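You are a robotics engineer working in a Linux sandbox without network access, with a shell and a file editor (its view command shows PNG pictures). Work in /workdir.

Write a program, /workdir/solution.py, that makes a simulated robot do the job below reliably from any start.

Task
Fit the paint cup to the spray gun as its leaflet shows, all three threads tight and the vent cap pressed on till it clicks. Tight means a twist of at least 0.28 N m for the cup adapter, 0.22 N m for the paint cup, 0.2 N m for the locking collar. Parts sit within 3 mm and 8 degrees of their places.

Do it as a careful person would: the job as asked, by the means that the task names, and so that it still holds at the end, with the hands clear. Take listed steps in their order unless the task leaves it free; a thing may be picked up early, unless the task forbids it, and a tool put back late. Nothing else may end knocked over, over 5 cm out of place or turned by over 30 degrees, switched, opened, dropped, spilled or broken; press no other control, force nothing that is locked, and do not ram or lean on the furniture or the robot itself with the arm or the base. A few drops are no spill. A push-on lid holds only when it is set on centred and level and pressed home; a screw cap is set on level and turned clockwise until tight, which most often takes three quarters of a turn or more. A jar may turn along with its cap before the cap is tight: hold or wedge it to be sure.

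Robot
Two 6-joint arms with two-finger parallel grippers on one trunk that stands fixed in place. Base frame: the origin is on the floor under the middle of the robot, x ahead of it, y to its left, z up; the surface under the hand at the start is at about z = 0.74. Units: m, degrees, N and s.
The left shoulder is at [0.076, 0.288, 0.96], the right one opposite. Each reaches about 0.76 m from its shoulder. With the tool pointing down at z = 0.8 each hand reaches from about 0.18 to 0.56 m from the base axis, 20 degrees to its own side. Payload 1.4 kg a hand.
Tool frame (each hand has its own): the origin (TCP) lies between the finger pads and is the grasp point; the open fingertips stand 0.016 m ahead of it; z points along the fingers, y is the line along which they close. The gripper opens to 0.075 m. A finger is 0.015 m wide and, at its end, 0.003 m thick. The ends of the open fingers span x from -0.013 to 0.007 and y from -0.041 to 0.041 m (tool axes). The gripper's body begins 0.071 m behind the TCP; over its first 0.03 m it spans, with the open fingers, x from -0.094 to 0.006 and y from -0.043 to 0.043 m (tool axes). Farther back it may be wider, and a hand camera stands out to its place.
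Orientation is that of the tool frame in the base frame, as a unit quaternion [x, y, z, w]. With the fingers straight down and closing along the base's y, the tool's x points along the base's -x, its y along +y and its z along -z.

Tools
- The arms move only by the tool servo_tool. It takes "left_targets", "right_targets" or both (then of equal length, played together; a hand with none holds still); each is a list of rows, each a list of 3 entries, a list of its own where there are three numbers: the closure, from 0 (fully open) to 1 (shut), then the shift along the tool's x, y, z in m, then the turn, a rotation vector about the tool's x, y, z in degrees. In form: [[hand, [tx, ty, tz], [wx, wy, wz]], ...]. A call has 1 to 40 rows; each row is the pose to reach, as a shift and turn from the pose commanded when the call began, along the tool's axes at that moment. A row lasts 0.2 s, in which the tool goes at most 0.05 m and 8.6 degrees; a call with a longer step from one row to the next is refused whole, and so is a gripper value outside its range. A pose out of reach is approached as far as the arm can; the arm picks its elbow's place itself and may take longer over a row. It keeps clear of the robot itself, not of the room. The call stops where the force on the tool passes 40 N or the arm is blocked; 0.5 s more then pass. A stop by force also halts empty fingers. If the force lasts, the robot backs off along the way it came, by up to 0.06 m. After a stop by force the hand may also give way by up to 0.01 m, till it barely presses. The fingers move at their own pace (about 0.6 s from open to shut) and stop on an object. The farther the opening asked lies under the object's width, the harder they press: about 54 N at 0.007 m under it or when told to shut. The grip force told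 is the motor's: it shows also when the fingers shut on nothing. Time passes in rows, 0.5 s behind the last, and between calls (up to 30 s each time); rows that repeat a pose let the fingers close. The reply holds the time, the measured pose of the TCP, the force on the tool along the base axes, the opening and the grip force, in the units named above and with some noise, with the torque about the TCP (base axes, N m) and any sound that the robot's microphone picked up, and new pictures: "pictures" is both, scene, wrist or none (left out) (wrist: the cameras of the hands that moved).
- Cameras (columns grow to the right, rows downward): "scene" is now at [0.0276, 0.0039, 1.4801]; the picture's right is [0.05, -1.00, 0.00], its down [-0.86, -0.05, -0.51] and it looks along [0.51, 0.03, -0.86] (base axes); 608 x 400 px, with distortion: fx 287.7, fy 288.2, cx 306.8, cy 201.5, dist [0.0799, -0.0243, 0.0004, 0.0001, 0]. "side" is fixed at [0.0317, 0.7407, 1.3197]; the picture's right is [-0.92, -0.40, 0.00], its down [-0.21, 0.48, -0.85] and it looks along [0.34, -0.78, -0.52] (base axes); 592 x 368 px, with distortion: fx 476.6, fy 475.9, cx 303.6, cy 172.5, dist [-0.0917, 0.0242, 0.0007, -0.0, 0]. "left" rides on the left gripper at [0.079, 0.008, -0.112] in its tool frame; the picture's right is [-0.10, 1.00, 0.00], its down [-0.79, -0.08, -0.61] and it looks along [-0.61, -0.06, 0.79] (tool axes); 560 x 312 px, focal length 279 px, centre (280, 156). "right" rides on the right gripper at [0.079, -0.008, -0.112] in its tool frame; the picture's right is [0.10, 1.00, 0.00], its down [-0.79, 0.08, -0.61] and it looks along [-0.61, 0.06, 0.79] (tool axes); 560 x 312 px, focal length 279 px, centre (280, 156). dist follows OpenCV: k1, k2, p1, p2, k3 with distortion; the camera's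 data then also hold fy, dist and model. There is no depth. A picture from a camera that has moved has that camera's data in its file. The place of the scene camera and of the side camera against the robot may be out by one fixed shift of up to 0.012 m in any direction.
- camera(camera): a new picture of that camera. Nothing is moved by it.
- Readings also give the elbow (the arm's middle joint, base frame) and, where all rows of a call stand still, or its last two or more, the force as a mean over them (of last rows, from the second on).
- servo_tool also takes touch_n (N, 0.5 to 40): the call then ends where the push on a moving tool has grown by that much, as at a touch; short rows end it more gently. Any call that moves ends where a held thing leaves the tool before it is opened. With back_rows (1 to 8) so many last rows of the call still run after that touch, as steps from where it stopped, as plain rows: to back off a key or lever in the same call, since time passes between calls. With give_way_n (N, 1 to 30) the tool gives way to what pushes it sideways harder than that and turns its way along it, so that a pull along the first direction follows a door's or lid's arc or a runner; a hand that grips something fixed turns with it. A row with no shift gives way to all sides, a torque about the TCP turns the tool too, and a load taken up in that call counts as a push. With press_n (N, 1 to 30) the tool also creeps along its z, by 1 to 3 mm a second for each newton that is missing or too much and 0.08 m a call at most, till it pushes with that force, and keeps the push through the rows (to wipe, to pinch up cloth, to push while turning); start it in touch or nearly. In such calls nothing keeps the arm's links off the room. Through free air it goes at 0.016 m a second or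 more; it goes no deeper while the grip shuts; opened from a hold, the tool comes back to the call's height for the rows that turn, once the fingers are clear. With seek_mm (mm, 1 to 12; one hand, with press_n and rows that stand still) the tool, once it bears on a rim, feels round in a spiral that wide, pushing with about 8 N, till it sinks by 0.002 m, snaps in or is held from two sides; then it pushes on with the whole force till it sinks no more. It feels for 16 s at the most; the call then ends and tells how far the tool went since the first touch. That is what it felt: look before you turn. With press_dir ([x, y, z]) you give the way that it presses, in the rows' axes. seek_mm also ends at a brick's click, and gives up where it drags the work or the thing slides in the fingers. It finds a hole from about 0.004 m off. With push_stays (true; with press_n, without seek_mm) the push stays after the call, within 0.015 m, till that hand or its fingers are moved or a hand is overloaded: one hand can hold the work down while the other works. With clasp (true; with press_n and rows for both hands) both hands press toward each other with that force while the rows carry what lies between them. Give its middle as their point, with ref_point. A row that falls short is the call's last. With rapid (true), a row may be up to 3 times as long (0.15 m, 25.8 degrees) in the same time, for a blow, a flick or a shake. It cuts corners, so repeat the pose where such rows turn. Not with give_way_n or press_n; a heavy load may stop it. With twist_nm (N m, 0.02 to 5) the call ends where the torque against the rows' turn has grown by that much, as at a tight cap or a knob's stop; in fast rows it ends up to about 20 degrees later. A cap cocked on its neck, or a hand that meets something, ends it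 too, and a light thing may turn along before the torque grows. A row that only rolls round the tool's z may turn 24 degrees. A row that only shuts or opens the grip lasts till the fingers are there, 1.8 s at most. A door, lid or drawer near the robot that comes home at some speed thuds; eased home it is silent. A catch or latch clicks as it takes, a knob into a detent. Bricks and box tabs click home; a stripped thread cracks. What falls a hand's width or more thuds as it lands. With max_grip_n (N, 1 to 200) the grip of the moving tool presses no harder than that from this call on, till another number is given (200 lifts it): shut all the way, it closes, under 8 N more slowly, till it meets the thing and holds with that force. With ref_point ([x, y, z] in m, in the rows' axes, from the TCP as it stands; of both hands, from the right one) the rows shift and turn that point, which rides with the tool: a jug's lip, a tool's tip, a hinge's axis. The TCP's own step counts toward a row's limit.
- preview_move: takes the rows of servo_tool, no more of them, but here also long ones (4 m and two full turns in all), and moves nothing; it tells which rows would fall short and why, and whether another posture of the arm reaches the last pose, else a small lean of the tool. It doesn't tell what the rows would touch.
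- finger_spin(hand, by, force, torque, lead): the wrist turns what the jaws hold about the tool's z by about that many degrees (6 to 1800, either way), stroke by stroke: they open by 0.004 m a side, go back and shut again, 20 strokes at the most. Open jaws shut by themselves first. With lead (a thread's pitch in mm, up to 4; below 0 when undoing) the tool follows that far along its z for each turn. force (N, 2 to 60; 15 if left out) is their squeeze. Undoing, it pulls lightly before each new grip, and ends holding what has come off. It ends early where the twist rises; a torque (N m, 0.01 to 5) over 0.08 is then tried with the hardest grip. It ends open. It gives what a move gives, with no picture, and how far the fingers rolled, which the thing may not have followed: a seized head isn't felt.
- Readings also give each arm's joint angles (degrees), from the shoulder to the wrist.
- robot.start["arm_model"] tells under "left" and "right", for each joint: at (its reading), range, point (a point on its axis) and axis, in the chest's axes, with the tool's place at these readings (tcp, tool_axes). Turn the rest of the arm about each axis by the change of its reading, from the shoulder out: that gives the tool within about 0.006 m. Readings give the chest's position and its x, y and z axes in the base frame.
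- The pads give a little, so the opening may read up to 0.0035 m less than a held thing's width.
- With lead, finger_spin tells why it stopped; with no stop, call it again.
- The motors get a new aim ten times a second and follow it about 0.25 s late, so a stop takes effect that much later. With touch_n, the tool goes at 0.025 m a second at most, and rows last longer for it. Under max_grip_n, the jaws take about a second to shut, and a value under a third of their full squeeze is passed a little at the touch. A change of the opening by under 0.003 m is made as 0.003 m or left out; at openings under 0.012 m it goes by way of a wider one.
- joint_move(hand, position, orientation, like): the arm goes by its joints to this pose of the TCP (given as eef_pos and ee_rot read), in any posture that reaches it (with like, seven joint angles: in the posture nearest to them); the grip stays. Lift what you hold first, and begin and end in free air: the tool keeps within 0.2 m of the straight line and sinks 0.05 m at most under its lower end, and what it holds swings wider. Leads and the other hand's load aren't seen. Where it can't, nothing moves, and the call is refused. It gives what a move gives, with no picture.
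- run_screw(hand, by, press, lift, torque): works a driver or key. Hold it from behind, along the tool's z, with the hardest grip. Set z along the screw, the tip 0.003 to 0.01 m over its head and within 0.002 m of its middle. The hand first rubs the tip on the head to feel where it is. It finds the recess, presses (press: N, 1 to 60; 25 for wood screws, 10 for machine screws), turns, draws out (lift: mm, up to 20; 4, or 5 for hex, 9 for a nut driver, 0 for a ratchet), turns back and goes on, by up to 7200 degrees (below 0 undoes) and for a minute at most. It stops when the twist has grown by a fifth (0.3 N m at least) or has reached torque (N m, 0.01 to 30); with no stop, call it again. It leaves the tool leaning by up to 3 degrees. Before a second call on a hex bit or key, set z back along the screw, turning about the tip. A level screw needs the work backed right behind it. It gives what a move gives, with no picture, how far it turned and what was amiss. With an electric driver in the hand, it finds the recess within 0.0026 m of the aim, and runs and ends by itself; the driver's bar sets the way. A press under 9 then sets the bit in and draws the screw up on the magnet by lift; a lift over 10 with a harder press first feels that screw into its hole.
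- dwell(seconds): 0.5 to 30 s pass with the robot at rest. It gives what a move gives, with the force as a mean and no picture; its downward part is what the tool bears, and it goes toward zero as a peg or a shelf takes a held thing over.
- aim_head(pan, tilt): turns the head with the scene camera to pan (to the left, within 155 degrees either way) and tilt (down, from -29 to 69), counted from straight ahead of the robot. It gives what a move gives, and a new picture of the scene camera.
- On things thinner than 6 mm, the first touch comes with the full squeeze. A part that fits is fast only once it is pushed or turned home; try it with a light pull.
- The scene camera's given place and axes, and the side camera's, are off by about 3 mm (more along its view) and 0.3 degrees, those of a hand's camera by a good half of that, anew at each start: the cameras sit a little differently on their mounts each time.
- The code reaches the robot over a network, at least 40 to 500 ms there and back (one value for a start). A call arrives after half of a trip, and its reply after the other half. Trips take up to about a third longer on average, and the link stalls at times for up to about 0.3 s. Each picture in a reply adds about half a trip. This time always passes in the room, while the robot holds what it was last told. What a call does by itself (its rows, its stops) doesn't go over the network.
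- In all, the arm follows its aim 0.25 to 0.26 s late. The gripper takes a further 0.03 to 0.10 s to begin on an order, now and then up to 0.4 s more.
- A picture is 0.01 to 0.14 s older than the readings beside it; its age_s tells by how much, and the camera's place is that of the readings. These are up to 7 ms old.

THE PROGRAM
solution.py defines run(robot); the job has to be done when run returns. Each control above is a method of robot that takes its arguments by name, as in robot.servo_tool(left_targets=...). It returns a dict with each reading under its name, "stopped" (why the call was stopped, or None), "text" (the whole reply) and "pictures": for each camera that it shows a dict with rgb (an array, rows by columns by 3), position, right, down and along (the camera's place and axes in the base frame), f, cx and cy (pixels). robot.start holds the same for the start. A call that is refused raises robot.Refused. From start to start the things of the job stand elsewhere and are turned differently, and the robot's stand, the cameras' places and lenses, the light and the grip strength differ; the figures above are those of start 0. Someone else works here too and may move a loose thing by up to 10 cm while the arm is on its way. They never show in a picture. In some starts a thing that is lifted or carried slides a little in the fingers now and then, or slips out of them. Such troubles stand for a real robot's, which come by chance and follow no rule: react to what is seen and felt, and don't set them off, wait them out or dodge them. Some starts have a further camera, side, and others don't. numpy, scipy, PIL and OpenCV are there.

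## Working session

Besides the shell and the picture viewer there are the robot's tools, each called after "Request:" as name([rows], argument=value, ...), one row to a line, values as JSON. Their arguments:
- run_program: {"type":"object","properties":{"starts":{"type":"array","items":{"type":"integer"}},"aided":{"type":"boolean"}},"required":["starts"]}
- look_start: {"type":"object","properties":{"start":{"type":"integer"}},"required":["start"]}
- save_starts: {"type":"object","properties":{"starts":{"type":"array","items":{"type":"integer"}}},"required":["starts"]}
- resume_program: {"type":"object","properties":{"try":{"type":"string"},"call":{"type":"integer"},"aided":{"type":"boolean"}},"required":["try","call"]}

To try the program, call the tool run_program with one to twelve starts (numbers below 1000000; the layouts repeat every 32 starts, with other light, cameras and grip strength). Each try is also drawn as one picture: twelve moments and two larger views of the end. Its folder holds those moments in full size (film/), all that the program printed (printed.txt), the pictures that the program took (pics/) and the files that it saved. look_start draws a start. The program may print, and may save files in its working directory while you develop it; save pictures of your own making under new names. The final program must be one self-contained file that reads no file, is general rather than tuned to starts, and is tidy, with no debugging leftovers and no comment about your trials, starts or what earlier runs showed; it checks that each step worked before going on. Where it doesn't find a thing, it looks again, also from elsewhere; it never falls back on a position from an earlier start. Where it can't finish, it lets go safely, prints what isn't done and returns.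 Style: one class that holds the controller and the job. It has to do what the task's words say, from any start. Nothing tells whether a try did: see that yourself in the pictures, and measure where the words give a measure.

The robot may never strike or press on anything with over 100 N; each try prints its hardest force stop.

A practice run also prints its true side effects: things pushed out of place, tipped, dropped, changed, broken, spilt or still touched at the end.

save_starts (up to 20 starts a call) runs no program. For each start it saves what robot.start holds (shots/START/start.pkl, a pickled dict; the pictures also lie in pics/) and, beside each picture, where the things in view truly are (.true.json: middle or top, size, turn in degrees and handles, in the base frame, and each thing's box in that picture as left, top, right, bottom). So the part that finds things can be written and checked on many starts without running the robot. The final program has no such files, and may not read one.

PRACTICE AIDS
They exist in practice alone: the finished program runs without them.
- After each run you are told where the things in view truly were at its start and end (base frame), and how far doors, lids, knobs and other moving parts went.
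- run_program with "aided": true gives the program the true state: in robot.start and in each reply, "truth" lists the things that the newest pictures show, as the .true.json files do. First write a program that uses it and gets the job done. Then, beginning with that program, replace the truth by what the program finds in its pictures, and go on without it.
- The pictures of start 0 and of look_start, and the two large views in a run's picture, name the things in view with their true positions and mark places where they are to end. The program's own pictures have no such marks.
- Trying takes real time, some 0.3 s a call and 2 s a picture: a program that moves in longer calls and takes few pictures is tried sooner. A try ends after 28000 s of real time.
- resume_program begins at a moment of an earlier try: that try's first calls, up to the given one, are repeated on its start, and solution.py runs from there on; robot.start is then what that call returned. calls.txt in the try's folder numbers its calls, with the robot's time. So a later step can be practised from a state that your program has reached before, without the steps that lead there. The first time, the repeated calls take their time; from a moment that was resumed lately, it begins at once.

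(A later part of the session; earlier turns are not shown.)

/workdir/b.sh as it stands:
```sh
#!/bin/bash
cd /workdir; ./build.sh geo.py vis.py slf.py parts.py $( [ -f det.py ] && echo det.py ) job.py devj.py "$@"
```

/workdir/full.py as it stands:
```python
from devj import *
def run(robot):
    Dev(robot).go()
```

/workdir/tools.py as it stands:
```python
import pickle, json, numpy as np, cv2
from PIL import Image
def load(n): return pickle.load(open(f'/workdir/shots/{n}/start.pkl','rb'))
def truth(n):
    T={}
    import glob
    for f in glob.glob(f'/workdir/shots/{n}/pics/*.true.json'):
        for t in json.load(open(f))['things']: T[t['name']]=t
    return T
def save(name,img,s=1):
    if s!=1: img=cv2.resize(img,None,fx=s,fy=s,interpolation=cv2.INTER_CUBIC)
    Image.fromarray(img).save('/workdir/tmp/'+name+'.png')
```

```bash
cd /workdir && cat vis.py; cat t11.py t12.py d7.py
```

```text
from geo import *

# ---------------------------------------------------------------- turned parts and their outlines
CELL = 0.00025


def solid(profile, colour):
    """A solid of revolution from its (radius, height) corners in mm, listed anticlockwise."""
    corners = np.array(profile, float) / 1000
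    low, high, radius = corners[:, 1].min(), corners[:, 1].max(), corners[:, 0].max()
    steps = np.roll(corners, -1, axis=0) - corners
    r, z = np.meshgrid(np.arange(0, radius + 0.02, CELL), np.arange(low - 0.02, high + 0.02, CELL), indexing="ij")
    field, inside = np.full(r.shape, 1.0), np.zeros(r.shape, bool)
    for (r0, z0), (dr, dz) in zip(corners, steps):
        if r0 == 0 and dr == 0:
            continue
        t = np.clip(((r - r0) * dr + (z - z0) * dz) / (dr * dr + dz * dz), 0, 1)
        field = np.minimum(field, np.hypot(r - r0 - t * dr, z - z0 - t * dz))
        if dz:
            inside ^= ((z0 > z) != (z0 + dz > z)) & (r < r0 + (z - z0) * dr / dz)
    return Record(corners=corners, steps=steps, normals=unit(steps[:, ::-1] * [1, -1]), low=low, high=high,
                  radius=radius, middle=(low + high) / 2, reach=np.hypot(radius, (high - low) / 2),
                  field=np.where(inside, -field, field).astype(np.float32), samples={}, colour=colour,
                  two_way=np.allclose(*(sorted(map(tuple, np.c_[corners[:, 0], z].round(5)))
                                        for z in (corners[:, 1], low + high - corners[:, 1]))))


def body(shape, origin, axis=UP):
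    return Record(shape=shape, origin=np.array(origin, float), axis=np.array(axis, float))


def middle(thing):
    return thing.origin + thing.shape.middle * thing.axis


def distance(thing, points):
    """Signed distance of points from a body's surface."""
    shape, offset = thing.shape, points - thing.origin
    z = offset @ thing.axis
    i = np.sqrt(np.maximum(np.einsum("...i,...i", offset, offset) - z * z, 0)) / CELL
    j = (z - shape.low + 0.02) / CELL
    ic, jc = np.minimum(i, shape.field.shape[0] - 1), np.clip(j, 0, shape.field.shape[1] - 1)
    return shape.field[(ic + 0.5).astype(int), (jc + 0.5).astype(int)] + np.hypot(i - ic, j - jc) * CELL


def hidden(points, rays, thing, count=40):
    """Which rays, leaving the points, pass through the body."""
    offset = middle(thing) - points
    along = np.einsum("ni,ni->n", offset, rays)
    half = np.sqrt(np.maximum(thing.shape.reach ** 2 - np.einsum("ni,ni->n", offset, offset) + along ** 2, 0))
    near = np.flatnonzero((half > 0) & (along + half > 0))
    result = np.zeros(len(points), bool)
    if len(near):
        t = np.linspace(np.maximum(along - half, 0.0005)[near], (along + half)[near], count, axis=1)
        result[near] = distance(thing, points[near, None] + t[..., None] * rays[near, None]).min(1) < -0.00022
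    return result


def outline_samples(shape, spacing):
    """Rows of (corner, share of the next side, angle or nan for a side's own limb)."""
    if spacing not in shape.samples:
        rows = []
        for i, ((r, _), step) in enumerate(zip(shape.corners, shape.steps)):
            if r > 0:
                n = max(10, int(2 * np.pi * r / spacing))
                rows += [(i, 0, (k + 0.5) * 2 * np.pi / n, 0) for k in range(n)]
            if shape.normals[i, 0] > 0.1:
                n = int(np.linalg.norm(step) / spacing + 0.3)
                rows += [(i, (k + 0.5) / n, 0, side) for k in range(n) for side in (-1, 1)]
        shape.samples[spacing] = np.array(rows).T
    return shape.samples[spacing]


def outline(thing, eye, spacing):
    """The edges of a body that an eye sees, in the body's own axes (u, v, axis)."""
    shape, frame = thing.shape, np.array([*across(thing.axis), thing.axis])
    eye = frame @ (eye - thing.origin)
    out, bearing = np.hypot(*eye[:2]) + 1e-9, np.arctan2(eye[1], eye[0])
    index, share, angle, side = outline_samples(shape, spacing)
    index = index.astype(int)
    r, z = (shape.corners[index] + share[:, None] * shape.steps[index]).T
    after, before = shape.normals[index], shape.normals[index - 1]
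    limb = side != 0
    cos = (after[:, 0] * r - after[:, 1] * (eye[2] - z)) / (np.maximum(after[:, 0], 0.01) * out)
    angle = np.where(limb, side * np.arccos(np.clip(cos, -1, 1)), angle)
    facing = [n[:, 0] * (out * np.cos(angle) - r) + n[:, 1] * (eye[2] - z) > 0 for n in (before, after)]
    convex = before[:, 0] * after[:, 1] - before[:, 1] * after[:, 0] > 0
    crease = facing[0] & facing[1] & ~limb
    keep = np.where(limb, np.abs(cos) < 1, crease | (convex & (facing[0] | facing[1])))
    radial = np.c_[np.cos(angle + bearing), np.sin(angle + bearing), np.zeros(len(r))]
    points = radial * r[:, None] + z[:, None] * UP
    keep[keep] = ~hidden(points[keep], unit(eye - points[keep]), body(shape, np.zeros(3)))
    tangent = np.where(limb[:, None], radial * -after[:, 1:] + after[:, :1] * UP, np.cross(UP, radial))
    mean = np.where(limb[:, None], after, after + before)
    normal = radial * mean[:, :1] + mean[:, 1:] * UP
    points, tangent, normal = points[keep], tangent[keep], unit(normal[keep])
    beside = points + 0.001 * normal
    rim = ~crease[keep] & ~hidden(beside, unit(beside - eye), body(shape, np.zeros(3)), 24)
    return Record(points=points @ frame, tangent=tangent @ frame, normal=normal @ frame, rim=rim,
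                  crease=crease[keep], index=index[keep], share=share[keep], radial=radial[keep] @ frame)


def hand_distance(points, width):
    """Rough signed distance of points, in tool axes, from the two fingers and their rail."""
    x, y, z = points[..., 0], np.abs(points[..., 1]) - width / 2, points[..., 2]
    finger = np.maximum.reduce([-y, y - finger_thickness(z), z - 0.016, x - 0.007, 0.7 * (finger_back(z) - x),
                                -0.085 - z])
    rail = np.maximum.reduce([z + 0.06, -0.09 - z, x - 0.008, -0.1 - x, y + width / 2 - 0.062])
    return np.minimum(finger, rail)


def behind_hand(points, eye, hand):
    """Which points a hand (place, axes, opening) hides from the eye."""
    place, axes, width = hand
    points, eye = (points - place) @ axes, (eye - place) @ axes
    result = np.zeros(len(points), bool)
    for level in width / 2 + np.array([0, 0.003, 0.008, 0.014, 0.02]):
        for side in (-1, 1):
            t = (side * (level + 1e-5) - points[:, 1]) / (eye[1] - points[:, 1] + 1e-9)
            crossing = points + t[:, None] * (eye - points)
            crossing[:, 1] = side * (level + 0.0015)
            result |= (t > 0) & (t < 1) & (hand_distance(crossing, width) < 0.0012)
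    for level in (-0.06, -0.085):
        t = (level - points[:, 2]) / (eye[2] - points[:, 2] + 1e-9)
        result |= (t > 0) & (t < 1) & (hand_distance(points + t[:, None] * (eye - points), width) < 0.002)
    return result


def behind_box(points, eye, block):
    start, way = (points - block.centre) @ block.axes, (eye - points) @ block.axes
    crossings = (np.array([[-1], [1]])[..., None] * (block.half - 0.003) - start) / (way + 1e-12)
    enter, leave = crossings.min(0).max(1), crossings.max(0).min(1)
    return (enter < leave) & (enter > 0) & (enter < 1)


def in_sight(view, points):
    """Which points show in a view, past the hands and the fixed things."""
    keep = in_picture(view, project(view, points)) & ((points - view.eye) @ view.axes[:, 2] > 0.03)
    for block in view.blocks:
        keep[keep] = ~behind_box(points[keep], view.eye, block)
    for hand in view.hands:
        near = segment_distance(view.eye, points, hand[0] - 0.04 * hand[1][:, 2]) < 0.14
        keep[keep & near] = ~behind_hand(points[keep & near], view.eye, hand)
    return keep


def project(view, points):
    local = (points - view.eye) @ view.axes
    return local[..., :2] / np.maximum(local[..., 2:], 0.01) * view.focal + view.centre


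def in_picture(view, pixels, margin=3):
    height, width = view.rgb.shape[:2]
    return ((pixels > margin) & (pixels < [width - 1 - margin, height - 1 - margin])).all(-1)


def sample(image, pixels):
    """The image's values at an array of pixel places, rows by columns by 2."""
    return cv2.remap(image, pixels.astype(np.float32), None, cv2.INTER_LINEAR, borderMode=cv2.BORDER_REPLICATE)


def seen_outline(thing, view, others=(), pixels=3.0):
    """The part of a body's outline that shows in a view, past the hands and other bodies."""
    metres = pixels * np.linalg.norm(middle(thing) - view.eye) / view.focal
    edge = outline(thing, view.eye, 0.001 * 1.5 ** round(np.log(metres / 0.001) / np.log(1.5)))
    points = thing.origin + edge.points
    keep, edge.whole = in_sight(view, points), len(points)
    for other in others:
        keep[keep] = ~hidden(points[keep], unit(view.eye - points[keep]), other, 24)
    for name, value in vars(edge).items():
        if name != "whole":
            setattr(edge, name, value[keep])
    return edge


def edge_map(view):
    """Per pixel, how clear an edge it is, as a vector at twice the edge normal's angle."""
    if "edges" not in view.maps:
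        mixed = view.image @ np.float32([[1 / 3, 0.87, -0.5], [1 / 3, -0.87, -0.5], [1 / 3, 0, 1]])
        dx, dy = (cv2.Sobel(mixed, -1, *order, scale=1 / 8) for order in ((1, 0), (0, 1)))
        xx, yy, xy = (dx * dx).sum(2), (dy * dy).sum(2), (dx * dy).sum(2)
        strength = np.sqrt(xx + yy) + 1e-6
        crest = (strength / cv2.dilate(strength, np.ones((3, 3)))) ** 2
        clear = crest * strength / (strength + 0.03 * cv2.blur(mixed[..., 0], (5, 5)) + 1.5)
        view.maps["edges"] = np.dstack([xx - yy, 2 * xy]) * (clear / strength ** 2)[..., None]
    return view.maps["edges"]


def colour_map(view, colour):
    """Per pixel, from 0 to 1, how well it suits a colour: ranges of hue, saturation and brightness."""
    if colour not in view.maps:
        hue, saturation, value = cv2.split(cv2.cvtColor(view.image / np.float32(255), cv2.COLOR_RGB2HSV))
        saturation = saturation * value / (value + 0.03)
        suits = np.ones_like(hue)
        for level, (low, high), soft in zip(((hue + 60) % 360 - 60, saturation, value), colour, (6, 0.12, 0.1)):
            suits *= np.clip(0.5 + np.minimum(level - low, high - level) / soft, 0, 1)
        view.maps[colour] = suits
    return view.maps[colour]


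def response(thing, view, others, radius):
    """How well a body's outline and colour suit the picture, for each shift of up to so many pixels."""
    edge = seen_outline(thing, view, others)
    if len(edge.points) < 4:
        return np.zeros((2 * radius + 1,) * 2, np.float32), 0, edge.whole
    pixels, normals, _ = outline_pixels(view, thing.origin + edge.points, edge)
    low = np.floor(pixels.min(0)).astype(int) - 3
    size = np.ceil(pixels.max(0)).astype(int) + 4 - low
    stencil = np.zeros((size[1], size[0], 3), np.float32)
    marks = [(pixels, 0, normals[:, 0] ** 2 - normals[:, 1] ** 2), (pixels, 1, 2 * normals.prod(1)),
             (pixels - 1.5 * normals, 2, 0.2 + 0.2 * edge.rim), (pixels + 2 * normals, 2, -0.3 * edge.rim)]
    even = 1 / (np.exp(8 * (normals @ normals.T - 1)).sum(1) + 0.03 * len(pixels))
    for places, channel, weights in marks:
        column, row = np.round(places - low).astype(int).T
        np.add.at(stencil, (row, column, channel), weights * even / even.mean())
    cut = np.float32([[1, 0, radius - low[0]], [0, 1, radius - low[1]]])
    patch = np.dstack([cv2.warpAffine(layer, cut, tuple(size + 2 * radius), flags=cv2.INTER_NEAREST)
                       for layer in (edge_map(view), colour_map(view, thing.shape.colour))])
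    return cv2.matchTemplate(patch, stencil, cv2.TM_CCORR), len(pixels), edge.whole


def best_shift(terms, span, everything):
    """The shift, up to a span, that suits the pictures best; a term is bodies, a view and the shift's sign."""
    steps = np.linspace(-span, span, 21)
    shifts = np.column_stack(combinations(steps, steps, steps))
    shifts = shifts[np.linalg.norm(shifts, axis=1) < 1.05 * span]
    total, count = np.zeros(len(shifts)), 10
    for things, view, sign in terms:
        pivot = middle(things[-1])
        moves = project(view, pivot + sign * shifts) - project(view, pivot)
        radius = int(min(np.abs(moves).max(), 90)) + 2
        found = [response(thing, view, [t for t in everything if t is not thing], radius) for thing in things]
        blur = 0.6 + (0.5 * view.slack + 0.03 * span) * view.focal / np.linalg.norm(pivot - view.eye)
        scores = cv2.GaussianBlur(sum(one[0] for one in found), (0, 0), 0.7)
        scores = cv2.GaussianBlur(cv2.dilate(scores, np.ones((2 * int(blur / 1.5) + 1,) * 2)), (0, 0), blur / 2)
        total += sample(scores, moves[None] + radius)[0]
        count += sum(one[1] for one in found)
    total = total / count - 0.03 * (shifts ** 2).sum(1) / span ** 2
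    return shifts[total.argmax()], total.max()


def search(things, views, span, others=()):
    """Shift bodies together, by up to a span, to where they suit all the views best."""
    shift, score = best_shift([(things, view, 1) for view in views], span, [*things, *others])
    for thing in things:
        thing.origin = thing.origin + shift
    return score


def outline_pixels(view, points, edge):
    """An outline in a picture: its pixels, outward normals, and how far a shift of a point moves it along them."""
    pixels = project(view, points)
    normals = unit((project(view, points + 0.0005 * edge.tangent) - pixels)[:, ::-1] * [1, -1])
    local = (points - view.eye) @ view.axes
    pull = np.c_[normals, -(normals * local[:, :2]).sum(1) / local[:, 2]] @ view.axes.T * (view.focal / local[:, 2:])
    sign = np.where((pull * edge.normal).sum(1) < 0, -1.0, 1.0)[:, None]
    return pixels, normals * sign, pull * sign


def edge_offsets(view, pixels, normals, reach):
    """Look along each normal for a step in the picture: its offset in pixels and how clear it is."""
    pitch = 0.5 if reach <= 4 else 1.0
    offsets = np.arange(-reach - 2 * pitch, reach + 2.1 * pitch, pitch)
    line = pixels[:, None] + offsets[:, None] * normals[:, None]
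    sideways = (normals[:, ::-1] * [1, -1])[:, None]
    values = sum(sample(view.image, line + k * sideways) for k in (-1.0, 0.0, 1.0)) / 3
    slope = (values[:, 2:] - values[:, :-2]) / (2 * pitch)
    grey = slope.mean(2)
    strength = np.sqrt(grey ** 2 + 1.5 * ((slope - grey[..., None]) ** 2).sum(2))
    left, mid, right = strength[:, :-2], strength[:, 1:-1], strength[:, 2:]
    clear = mid / (mid + 0.03 * values[:, 2:-2].mean((1, 2))[:, None] + 1.5)
    merit = clear * ((mid >= left) & (mid > right)) * np.exp(-0.5 * (offsets[2:-2] / (0.6 * reach)) ** 2)
    rows, best = np.arange(len(pixels)), merit.argmax(1)
    left, mid, right = left[rows, best], mid[rows, best], right[rows, best]
    fine = np.clip(0.5 * (right - left) / np.maximum(2 * mid - left - right, 1e-6), -0.5, 0.5)
    return offsets[best + 2] + fine * pitch, clear[rows, best] * (merit[rows, best] > 0)


def group(things, spread=0.01, lean=20.0):
    """Bodies that move as one, with how far (m, degrees) they may be from where they are now."""
    pivot = middle(things[-1])
    return Record(things=things, pivot=pivot, first_pivot=pivot, first_axis=things[0].axis,
                  spread=spread, lean=np.radians(lean), support=0.0, seen=0.0, shares=[])


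def displace(things, shift, turn, pivot):
    for thing in things:
        thing.origin, thing.axis = pivot + shift + turn @ (thing.origin - pivot), turn @ thing.axis


def fit(groups, views, reaches=(4, 3, 2, 2), others=()):
    """Move the groups until their outlines lie on the pictures' edges; each camera may give a little."""
    first = 5 * len(groups)
    nudges, edges = np.zeros((len(views), 3)), {}
    everything = [thing for one in groups for thing in one.things] + list(others)
    for step, reach in enumerate(reaches):
        normal, pulls = np.zeros((first + nudges.size,) * 2), np.zeros(first + nudges.size)
        for g, one in enumerate(groups):
            u, v = across(one.things[0].axis)
            tally = np.zeros((len(views), 3))
            for k, view in enumerate(views):
                columns = np.r_[5 * g:5 * g + 5, first + 3 * k:first + 3 * k + 3]
                for thing in one.things:
                    key = id(thing), k
                    if step % 2 == 0:
                        rest = [other for other in everything if other is not thing]
                        edges[key] = seen_outline(thing, view, rest, 4.0 if reach > 4 else 2.5), thing.axis
                    edge, axis = edges[key]
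                    tally[k, 2] += edge.whole
                    if len(edge.points) < 4:
                        continue
                    points = thing.origin + edge.points @ rot(swing(axis, thing.axis)).T
                    pixels, normals, pull = outline_pixels(view, points + nudges[k], edge)
                    offset, clear = edge_offsets(view, pixels, normals, reach)
                    weight = 4 * (clear / reach) ** 2 / (1 + (offset / (0.3 * reach)) ** 2) ** 2
                    lever = np.cross(points - one.pivot, pull)
                    slope = np.c_[pull, lever @ u, lever @ v, pull]
                    normal[np.ix_(columns, columns)] += (slope.T * weight) @ slope
                    pulls[columns] += slope.T @ (weight * offset)
                    tally[k, :2] += clear @ np.exp(-offset ** 2), len(offset)
            one.support, one.seen = tally[:, 0].sum() / (tally[:, 1].sum() + 5), tally[:, 1].sum()
            one.shares = tally
            back, own = swing(one.things[0].axis, one.first_axis), np.arange(5 * g, 5 * g + 5)
            prior = np.r_[np.ones(3) * one.spread, one.lean, one.lean] ** -2.0
            normal[own, own] += prior
            pulls[own] += prior * np.r_[one.first_pivot - one.pivot, back @ u, back @ v]
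        prior, own = np.repeat([view.slack for view in views], 3) ** -2.0, np.arange(first, len(pulls))
        normal[own, own] += prior
        pulls[own] -= prior * nudges.ravel()
        change = np.linalg.solve(normal, pulls)
        nudges += change[first:].reshape(-1, 3)
        for one, step_of in zip(groups, change[:first].reshape(-1, 5)):
            displace(one.things, step_of[:3], rot(step_of[3:] @ np.array(across(one.things[0].axis))), one.pivot)
            one.pivot = one.pivot + step_of[:3]
    return nudges


def line_up(held, stack, own, watching, span):
    """Measure a held body against a stack, in its own hand's view and in views from the other hand."""
    everything = [held, *stack]
    for view in watching:
        view.eye = view.eye - best_shift([(stack, view, 1)], 0.008, everything)[0]
    shift = best_shift([(stack, own, -1)] + [([held], view, 1) for view in watching], span, everything)[0]
    for thing in stack:
        thing.origin = thing.origin - shift
    for view in watching:
        view.eye, view.slack = view.eye - shift, 0.003
    groups, own.slack = [group(stack, 0.002, 0.7), group([held], 0.002, 6)], 0.0002
    groups[0].first_axis = UP
    for view, nudge in zip([own, *watching], fit(groups, [own, *watching], (3, 2, 2, 1.5, 1.5))):
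        view.eye = view.eye - nudge
    return groups
from d7 import *
from tools import load
class R:
    def __init__(s): s.start=load(0)
def offline(run):
    vs,inlet,blocks,ref,T,e=scene(run); j=SprayGunJob(R()); j.errors=e; j.note=lambda *a:None
    pts=undump(f'runs/{run}/points.pkl') if os.path.exists(f'runs/{run}/points.pkl') else calibrate(vs)[1]
    j.map_room(inlet,0.0,pts); j.loose=dict(ref)
    for k,t in j.loose.items():
        if T[k]['tilt']==0: j.loose[k]=posed(t.shape,middle(t),UP,j.board)
    return j
if __name__=='__main__':
  for run in RUNS[int(sys.argv[1])::2]:
    j=offline(run); out=[]; t0=time.time()
    late=[]
    for k,kit in PARTS.items():
        c=j.grip_costs(kit.grips,j.grounded(j.loose[k]),PICK_PLAY,j.obstacles_at(k))
        if np.isfinite(c).sum()<40: late.append(f'{short(k)}:{np.isfinite(c).sum()}')
    for k in PARTS:
        s=short(k)[:3]
        try:
            for _ in range(4):
                N=[]; j.note=lambda *a:N.append(a); g=j.plan_grip(k,True); s+=f" {g.hand[0]}{g.way.pitch[0]}c{N[0][4]:.0f}"
                if g.goal is None: break
                j.loose[k]=g.goal; s+='>U' if g.goal.axis[2]>0.5 else '>L'
        except NoWay as e: s+=' NOWAY'
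        if PARTS[k].twist: p=j.plan_turning(k); s+=f' [{p.hand[0]}{p.pitch}/{p.arc:.0f}]'
        del j.loose[k]; j.stack.append(j.seat(k)); out.append(s)
    print(run[9:],int(run[9:])%32,late,'|'.join(out),'%.0fs'%(time.time()-t0),flush=True)
from t11 import *
def why(j,k,things,thing=None):
    grips=PARTS[k].grips; thing=thing or j.grounded(j.loose[k]); row,bearing=combinations(np.arange(len(grips)),np.arange(0,360,5.))
    places,axes=poses_round(thing,bearing,grips.pitch[row],grips.level[row]); lean=np.degrees(np.arcsin(np.abs(axes[:,2,1])))
    for hand in SIDE:
        q=j.solve(hand,places,axes); sl=j.slack(hand,q); i=np.flatnonzero((sl>0)&(axes[:,2,2]<0)&(lean<70))
        if not len(i): print('   ',hand,'unreachable'); continue
        for play in (0.02,0.008):
            balls=j.balls(hand,q[i],np.minimum(2*grips.radius[row[i]]+play,OPEN)); gaps=j.room_distance(balls,things)-BALL_RADII
            tips,rest=gaps[:,FINGERTIPS].min(1),gaps[:,~FINGERTIPS].min(1); m=np.minimum(tips+0.0035,rest); b=m.argmax(); w=gaps[b].argmin()
            print('   ',hand,play,len(i),'ok',((tips>0.0005)&(rest>0.004)).sum(),'best tips %.1f rest %.1f'%(tips[b]*1000,rest[b]*1000),'pitch',grips.pitch[row[i[b]]],'contact %.1f'%(grips.contact[row[i[b]]]*1000),'lean %.0f slack %.0f'%(lean[i[b]],sl[i[b]]),'z',axes[i[b]][:,2]*100,'ball',w,(balls[b,w]-j.stack[0].origin)*1000)
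if __name__=='__main__':
  for run,k in (('020_start101','paint cup'),('020_start105','plug filter'),('020_start108','cup liner'),('021_start146','vent cap'),('021_start149','paint strainer'),('021_start154','vent cap'),('020_start111','sealing ring'),('021_start157','cup lid')):
    j=offline(run); t=j.loose[k]; print(run,k,(middle(t)-j.stack[0].origin)*1000,t.axis*100,'gun',j.stack[0].origin*1000,'h %.1f'%(height_over_ground(t,j.board)*1000),'leaflet %.1f'%(box_distance(j.blocks[3],rim_points(t)).min()*1000))
    why(j,k,j.obstacles(but=k))
from det import *
from d0 import *
from d2 import room
from tools import truth
import glob
RUNS=sorted(r[5:] for r in glob.glob('runs/020_*')+glob.glob('runs/021_*'))
def sphere(step,low=0,high=180):
    return [a for t in np.arange(low,high+1,step) for a in cone(UP,t,max(1,int(round(360*np.sin(np.radians(t))/step))))]
def scene(run):
    vs,sc,e,T=survey(run); T={**truth(int(run.split('start')[1])%32),**T}
    inlet,blocks,ref=undump(f'runs/{run}/ref.pkl')
    for v in vs: v.blocks=blocks
    return vs,inlet,blocks,ref,T,e
if __name__=='__main__':
  for run in RUNS[int(sys.argv[1])::2]:
    vs,sc,e,T=survey(run); T={**truth(int(run.split('start')[1])%32),**T}
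    pts=undump(f'runs/{run}/points.pkl') if os.path.exists(f'runs/{run}/points.pkl') else calibrate(vs)[1]
    inlet,sup,heading,blocks=room(vs,pts); g=np.array(T['spray gun']['centre']); off=inlet.origin-g-[0,0.017,0.046]
    for v in vs: v.blocks=blocks
    ref={}; out=[]
    for k,kit in PARTS.items():
        sh=kit.shape; c=np.array(T[k]['centre'])+off; near=best_views(body(sh,c-sh.middle*UP),vs,6); t=T[k]['tilt']
        cands=[]
        for a in cone(UP,t,1 if t in(0,180) else int(10+50*np.sin(np.radians(t)))):
            b=body(sh,c-sh.middle*a,a); b.score=search([b],near,0.006) if near else 0; cands.append(b)
        b=max(cands,key=lambda b:b.score)
        if near: fit([group([b],0.003,4)],near); b.score=rating(b,near,[])
        ref[k]=b; out.append(f"{k.split()[-1][:4]} {t} n{len(near)} {b.score:.2f} h{height_over_ground(b,blocks[0])*1000:.1f}")
    dump((inlet,blocks,ref),f'runs/{run}/ref.pkl'); print(run[9:],len(pts),off*1000,'%.2f'%sup,'|'.join(out),flush=True)
```

```bash
cd /workdir && ./b.sh full.py && python -m pyflakes solution.py 2>&1 | head -30; python -c "import solution" && echo ok; cat build.sh lg.sh sm.sh
```

```text
python3.13: No module named pyflakes
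ok
#!/bin/bash
# usage: build.sh a.py b.py ... -> solution.py
cat "$@" | grep -v '^from \(kin\|cal\|lib\|vis\|tools\|geo\|job\|parts\|world\|det\|slf\|devj\) import' > /workdir/solution.py
python3 -m py_compile /workdir/solution.py
#!/bin/bash
# compact log: lg.sh run [from] [to]
awk -v a=${2:-0} -v b=${3:-99999} '{n=substr($1,2)+0; if(n>=a&&n<=b) print}' runs/$1/log.txt | sed -E 's/ tcp \[[^]]*\]//; s/ +/ /g; s/\[ /[/g; s/, / /g; s/ off \[0. 0. 0.\] ang 0.0//' | grep -v CHECKPOINT | cut -c1-${4:-190}
#!/bin/bash
# summary of a run
./lg.sh $1 ${2:-37} ${3:-9999} 220 | grep -v "hover\|sink\|shut\|before\|  truth\|  more" | sed -E 's/ T \[[^]]*\]//; s/ nudge.*//; s/ lag \[[^]]*\]//; s/namespace//; s/np.float64//g' | awk '{ if ($3=="dab"||$3=="turn"||$3=="tight"||$3=="snug"||$3=="press") { s=$0; sub(/^\[[0-9]+ [0-9]+\] /,"",s); if ($3!="press") sub(/ F \[.*/,"",s); sub(/ w 0.*/,"",s); sub(/ part ?/,"",s); printf "%s | ", s; nl=1 } else { if (nl) print ""; nl=0; print substr($0,1,170) } }'; echo
```

Request:
run_program(starts=[1,4,31,17,2,7], aided=true)

```text
start 1: the program ran to its end; ended at 1808 s after 1224 calls; force stops 0; side effects: none; picture: runs/022_start1/film.png
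truly, at the start (base frame, m): sealing ring middle [0.263, 0.432, 0.753], turned 138.0 degrees; plug filter middle [0.359, 0.331, 0.761], turned 92.0 degrees; cup liner middle [0.263, 0.188, 0.771], turned -17.0 degrees; paint strainer middle [0.199, 0.045, 0.757], turned -104.0 degrees; cup lid middle [0.456, -0.005, 0.763], turned -117.0 degrees; cup adapter middle [0.452, 0.252, 0.762], turned -100.0 degrees; paint cup middle [0.42, 0.095, 0.78], turned 102.0 degrees; locking collar middle [0.224, -0.17, 0.767], turned 104.0 degrees; vent cap middle [0.225, -0.101, 0.756], turned 51.0 degrees; spray gun middle [0.347, 0.086, 0.817], turned -90.0 degrees; gun parts board middle [0.327, 0.103, 0.791], turned -90.0 degrees; spray gun leaflet middle [0.616, 0.115, 0.873], turned -92.0 degrees
truly, at the end (base frame, m): sealing ring middle [0.348, 0.104, 0.867], turned 139.0 degrees; plug filter middle [0.347, 0.103, 0.897], turned 32.0 degrees; cup liner middle [0.348, 0.104, 0.933], turned -10.0 degrees; paint strainer middle [0.348, 0.104, 0.955], turned 150.0 degrees; cup lid middle [0.348, 0.104, 0.972], turned -62.0 degrees; cup adapter middle [0.348, 0.104, 0.884], turned 133.0 degrees; paint cup middle [0.348, 0.104, 0.916], turned 30.0 degrees; locking collar middle [0.348, 0.104, 0.954], turned -150.0 degrees; vent cap middle [0.348, 0.104, 0.986], turned 175.0 degrees; spray gun middle [0.348, 0.086, 0.817], turned -90.0 degrees; gun parts board middle [0.327, 0.103, 0.791], turned -90.0 degrees; spray gun leaflet middle [0.616, 0.115, 0.873], turned -92.0 degrees
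The sealing ring is fitted.
The cup adapter is fitted.
The plug filter is fitted.
The paint cup is fitted.
The cup liner is fitted.
Setback: the fingers missed the paint strainer.
The paint strainer is fitted.
The cup lid is fitted.
The locking collar is fitted.
Setback: the vent cap could not be fitted.
Not done: vent cap.

start 4: the program ran to its end; ended at 2373 s after 1065 calls; force stops 0; side effects: none; picture: runs/022_start4/film.png
truly, at the start (base frame, m): sealing ring middle [0.463, 0.169, 0.753], turned -56.0 degrees; plug filter middle [0.289, 0.086, 0.761], turned 178.0 degrees; cup liner middle [0.337, 0.351, 0.771], turned 131.0 degrees; paint strainer middle [0.499, -0.193, 0.757], turned -7.0 degrees; cup lid middle [0.33, -0.093, 0.763], turned 57.0 degrees; cup adapter middle [0.395, 0.147, 0.762], turned 95.0 degrees; paint cup middle [0.251, 0.025, 0.78], turned -136.0 degrees; locking collar middle [0.496, -0.101, 0.767], turned -81.0 degrees; vent cap middle [0.46, -0.274, 0.756], turned 125.0 degrees; spray gun middle [0.397, 0.036, 0.817], turned -90.0 degrees; gun parts board middle [0.377, 0.053, 0.791], turned -90.0 degrees; spray gun leaflet middle [0.661, 0.047, 0.873], turned -91.0 degrees
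truly, at the end (base frame, m): sealing ring middle [0.395, 0.053, 0.867], turned -117.0 degrees; plug filter middle [0.395, 0.054, 0.897], turned -118.0 degrees; cup liner middle [0.335, 0.351, 0.771], turned 131.0 degrees; paint strainer middle [0.497, -0.193, 0.757], turned -7.0 degrees; cup lid middle [0.328, -0.093, 0.763], turned 57.0 degrees; cup adapter middle [0.395, 0.054, 0.884], turned 129.0 degrees; paint cup middle [0.544, 0.152, 0.766], turned 174.0 degrees; locking collar middle [0.494, -0.101, 0.767], turned -80.0 degrees; vent cap middle [0.458, -0.274, 0.756], turned 125.0 degrees; spray gun middle [0.395, 0.036, 0.817], turned -90.0 degrees; gun parts board middle [0.375, 0.053, 0.791], turned -90.0 degrees
The sealing ring is fitted.
The cup adapter is fitted.
The plug filter is fitted.
Setback: the paint cup slipped out of the fingers.
Setback: the left arm was stopped on its way: stopped in row 10 (left hand): the arm was blocked (hand on the robot's body); the commanded pose is now the measured one.
Setback: the paint cup was not found.
Setback: the left arm was stopped on its way: stopped in row 10 (left hand): the arm was blocked; the commanded pose is now the measured one.
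Setback: the paint cup was not found.
Setback: the left arm was stopped on its way: stopped in row 10 (left hand): the arm was blocked; the commanded pose is now the measured one.
Setback: the paint cup was not found.
Setback: the left arm was stopped on its way: stopped in row 11 (left hand): the arm was blocked; the commanded pose is now the measured one.
Setback: the paint cup was not found.
Setback: the left arm was stopped on its way: stopped in row 9 (left hand): the arm was blocked; the commanded pose is now the measured one.
Setback: the left arm was stopped on its way: stopped in row 11 (left hand): the arm was blocked; the commanded pose is now the measured one.
Setback: the left arm was stopped on its way: stopped in row 13 (left hand): the arm was blocked (hand on the robot's body); the commanded pose is now the measured one.
Setback: the paint cup could not be fitted.
Not done: paint cup, cup liner, paint strainer, cup lid, locking collar, vent cap.

start 31: the program ran to its end; ended at 1152 s after 685 calls; force stops 0; side effects: none; picture: runs/022_start31/film.png
truly, at the start (base frame, m): sealing ring middle [0.404, -0.059, 0.753], turned 110.0 degrees; plug filter middle [0.27, 0.397, 0.761], turned -17.0 degrees; cup liner middle [0.422, 0.23, 0.771], turned 73.0 degrees; paint strainer middle [0.278, -0.024, 0.757], turned -7.0 degrees; cup lid middle [0.342, -0.264, 0.763], turned -147.0 degrees; cup adapter middle [0.355, -0.067, 0.762], turned -101.0 degrees; paint cup middle [0.489, 0.076, 0.78], turned 131.0 degrees; locking collar middle [0.284, 0.145, 0.767], turned -8.0 degrees; vent cap middle [0.478, -0.022, 0.756], turned 162.0 degrees; spray gun middle [0.397, 0.036, 0.817], turned -90.0 degrees; gun parts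 board middle [0.377, 0.053, 0.791], turned -90.0 degrees; spray gun leaflet middle [0.65, 0.07, 0.873], turned -93.0 degrees
truly, at the end (base frame, m): sealing ring middle [0.398, 0.054, 0.867], turned 45.0 degrees; plug filter middle [0.369, 0.153, 0.755], turned -135.0 degrees; cup liner middle [0.422, 0.23, 0.771], turned 73.0 degrees; paint strainer middle [0.278, -0.024, 0.757], turned -7.0 degrees; cup lid middle [0.342, -0.264, 0.763], turned -147.0 degrees; cup adapter middle [0.397, 0.054, 0.884], turned -100.0 degrees; paint cup middle [0.489, 0.076, 0.78], turned 131.0 degrees; locking collar middle [0.284, 0.145, 0.767], turned -8.0 degrees; vent cap middle [0.478, -0.022, 0.756], turned 162.0 degrees; spray gun middle [0.397, 0.036, 0.817], turned -90.0 degrees; gun parts board middle [0.377, 0.053, 0.791], turned -90.0 degrees
The sealing ring is fitted.
The cup adapter is fitted.
Setback: the plug filter does not slip onto its mate.
Setback: neither hand can get at the plug filter.
Setback: neither hand can get at the plug filter.
Setback: neither hand can get at the plug filter.
Setback: neither hand can get at the plug filter.
Setback: neither hand can get at the plug filter.
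Setback: neither hand can get at the plug filter.
Setback: neither hand can get at the plug filter.
Setback: neither hand can get at the plug filter.
Setback: neither hand can get at the plug filter.
Setback: neither hand can get at the plug filter.
Setback: neither hand can get at the plug filter.
Setback: the plug filter could not be fitted.
Not done: plug filter, paint cup, cup liner, paint strainer, cup lid, locking collar, vent cap.

start 17: the program ran to its end; ended at 2110 s after 1368 calls; force stops 0; side effects: none; picture: runs/022_start17/film.png
truly, at the start (base frame, m): sealing ring middle [0.436, 0.088, 0.753], turned 172.0 degrees; plug filter middle [0.489, 0.049, 0.761], turned -112.0 degrees; cup liner middle [0.363, 0.064, 0.771], turned 128.0 degrees; paint strainer middle [0.542, -0.015, 0.757], turned -141.0 degrees; cup lid middle [0.509, -0.252, 0.763], turned -92.0 degrees; cup adapter middle [0.547, 0.197, 0.762], turned -173.0 degrees; paint cup middle [0.37, -0.117, 0.78], turned -79.0 degrees; locking collar middle [0.535, -0.164, 0.767], turned -105.0 degrees; vent cap middle [0.287, -0.06, 0.747], turned -111.0 degrees; spray gun middle [0.447, -0.014, 0.817], turned -90.0 degrees; gun parts board middle [0.427, 0.003, 0.791], turned -90.0 degrees
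truly, at the end (base frame, m): sealing ring middle [0.447, 0.004, 0.867], turned 1.0 degrees; plug filter middle [0.447, 0.003, 0.897], turned 42.0 degrees; cup liner middle [0.447, 0.004, 0.933], turned 139.0 degrees; paint strainer middle [0.447, 0.003, 0.955], turned -101.0 degrees; cup lid middle [0.446, 0.003, 0.972], turned -101.0 degrees; cup adapter middle [0.447, 0.003, 0.884], turned -160.0 degrees; paint cup middle [0.447, 0.003, 0.916], turned -124.0 degrees; locking collar middle [0.447, 0.004, 0.954], turned -77.0 degrees; vent cap middle [0.446, 0.003, 0.986], turned -103.0 degrees; spray gun middle [0.447, -0.014, 0.817], turned -90.0 degrees; gun parts board middle [0.427, 0.003, 0.791], turned -90.0 degrees
Setback: the right arm was stopped on its way: stopped in row 17 (left hand): the arm was blocked (arm near the other arm); the commanded pose is now the measured one.
The sealing ring is fitted.
The cup adapter is fitted.
The plug filter is fitted.
The paint cup is fitted.
The cup liner is fitted.
The paint strainer is fitted.
The cup lid is fitted.
The locking collar is fitted.
Setback: the right arm was stopped on its way: out of reach.
Setback: the vent cap could not be fitted.
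Not done: vent cap.

start 2: the program ran to its end; ended at 4243 s after 2593 calls; force stops 0; side effects: none; picture: runs/022_start2/film.png
truly, at the start (base frame, m): sealing ring middle [0.357, 0.273, 0.753], turned 18.0 degrees; plug filter middle [0.499, 0.339, 0.761], turned 82.0 degrees; cup liner middle [0.594, 0.331, 0.771], turned 71.0 degrees; paint strainer middle [0.473, -0.201, 0.757], turned 81.0 degrees; cup lid middle [0.386, -0.224, 0.763], turned 142.0 degrees; cup adapter middle [0.368, 0.223, 0.762], turned 124.0 degrees; paint cup middle [0.638, -0.116, 0.766], turned 68.0 degrees; locking collar middle [0.387, 0.072, 0.767], turned 169.0 degrees; vent cap middle [0.476, -0.278, 0.756], turned 17.0 degrees; spray gun middle [0.497, 0.036, 0.817], turned -90.0 degrees; gun parts board middle [0.477, 0.053, 0.791], turned -90.0 degrees
truly, at the end (base frame, m): sealing ring middle [0.499, 0.057, 0.867], turned 47.0 degrees; plug filter middle [0.499, 0.057, 0.897], turned 63.0 degrees; cup liner middle [0.499, 0.057, 0.933], turned -4.0 degrees; paint strainer middle [0.499, 0.057, 0.955], turned 125.0 degrees; cup lid middle [0.499, 0.057, 0.972], turned 145.0 degrees; cup adapter middle [0.499, 0.057, 0.884], turned 59.0 degrees; paint cup middle [0.499, 0.057, 0.916], turned 144.0 degrees; locking collar middle [0.499, 0.057, 0.954], turned 129.0 degrees; vent cap middle [0.499, 0.057, 0.986], turned 72.0 degrees; spray gun middle [0.499, 0.039, 0.817], turned -90.0 degrees; gun parts board middle [0.479, 0.057, 0.791], turned -90.0 degrees
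The sealing ring is fitted.
The cup adapter is fitted.
The plug filter is fitted.
The paint cup is fitted.
Setback: the cup liner was not found.
Setback: the cup liner was not found.
Setback: the cup liner was not found.
Setback: the cup liner was not found.
The cup liner is fitted.
The paint strainer is fitted.
The cup lid is fitted.
The locking collar is fitted.
Setback: the vent cap was not found.
Setback: the vent cap was not found.
Setback: the vent cap was not found.
Setback: the vent cap was not found.
Setback: the vent cap was not found.
Setback: the vent cap was not found.
Setback: the vent cap was not found.
Setback: the vent cap was not found.
Setback: the vent cap was not found.
Setback: the vent cap could not be fitted.
Not done: vent cap.

start 7: the program ran to its end; ended at 2028 s after 1303 calls; force stops 0; side effects: none; picture: runs/022_start7/film.png
truly, at the start (base frame, m): sealing ring middle [0.266, 0.097, 0.753], turned 39.0 degrees; plug filter middle [0.393, 0.398, 0.761], turned -128.0 degrees; cup liner middle [0.399, 0.259, 0.771], turned -40.0 degrees; paint strainer middle [0.505, -0.284, 0.757], turned -115.0 degrees; cup lid middle [0.272, -0.28, 0.763], turned -104.0 degrees; cup adapter middle [0.315, 0.029, 0.762], turned 78.0 degrees; paint cup middle [0.562, 0.188, 0.765], turned -98.0 degrees; locking collar middle [0.424, -0.098, 0.767], turned -105.0 degrees; vent cap middle [0.432, -0.333, 0.747], turned -81.0 degrees; spray gun middle [0.397, 0.036, 0.817], turned -90.0 degrees; gun parts board middle [0.377, 0.053, 0.791], turned -90.0 degrees; spray gun leaflet middle [0.685, -0.03, 0.873], turned -91.0 degrees
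truly, at the end (base frame, m): sealing ring middle [0.397, 0.054, 0.867], turned 79.0 degrees; plug filter middle [0.397, 0.053, 0.897], turned 43.0 degrees; cup liner middle [0.396, 0.054, 0.933], turned -20.0 degrees; paint strainer middle [0.396, 0.054, 0.955], turned -97.0 degrees; cup lid middle [0.396, 0.054, 0.972], turned -51.0 degrees; cup adapter middle [0.397, 0.054, 0.884], turned 71.0 degrees; paint cup middle [0.397, 0.054, 0.916], turned 140.0 degrees; locking collar middle [0.397, 0.054, 0.954], turned -157.0 degrees; vent cap middle [0.396, 0.054, 0.986], turned -158.0 degrees; spray gun middle [0.397, 0.036, 0.817], turned -90.0 degrees; gun parts board middle [0.377, 0.053, 0.791], turned -90.0 degrees
The sealing ring is fitted.
The cup adapter is fitted.
The plug filter is fitted.
The paint cup is fitted.
The cup liner is fitted.
The paint strainer is fitted.
Setback: the fingers missed the cup lid.
The cup lid is fitted.
The locking collar is fitted.
Setback: the vent cap could not be fitted.
Not done: vent cap.
```

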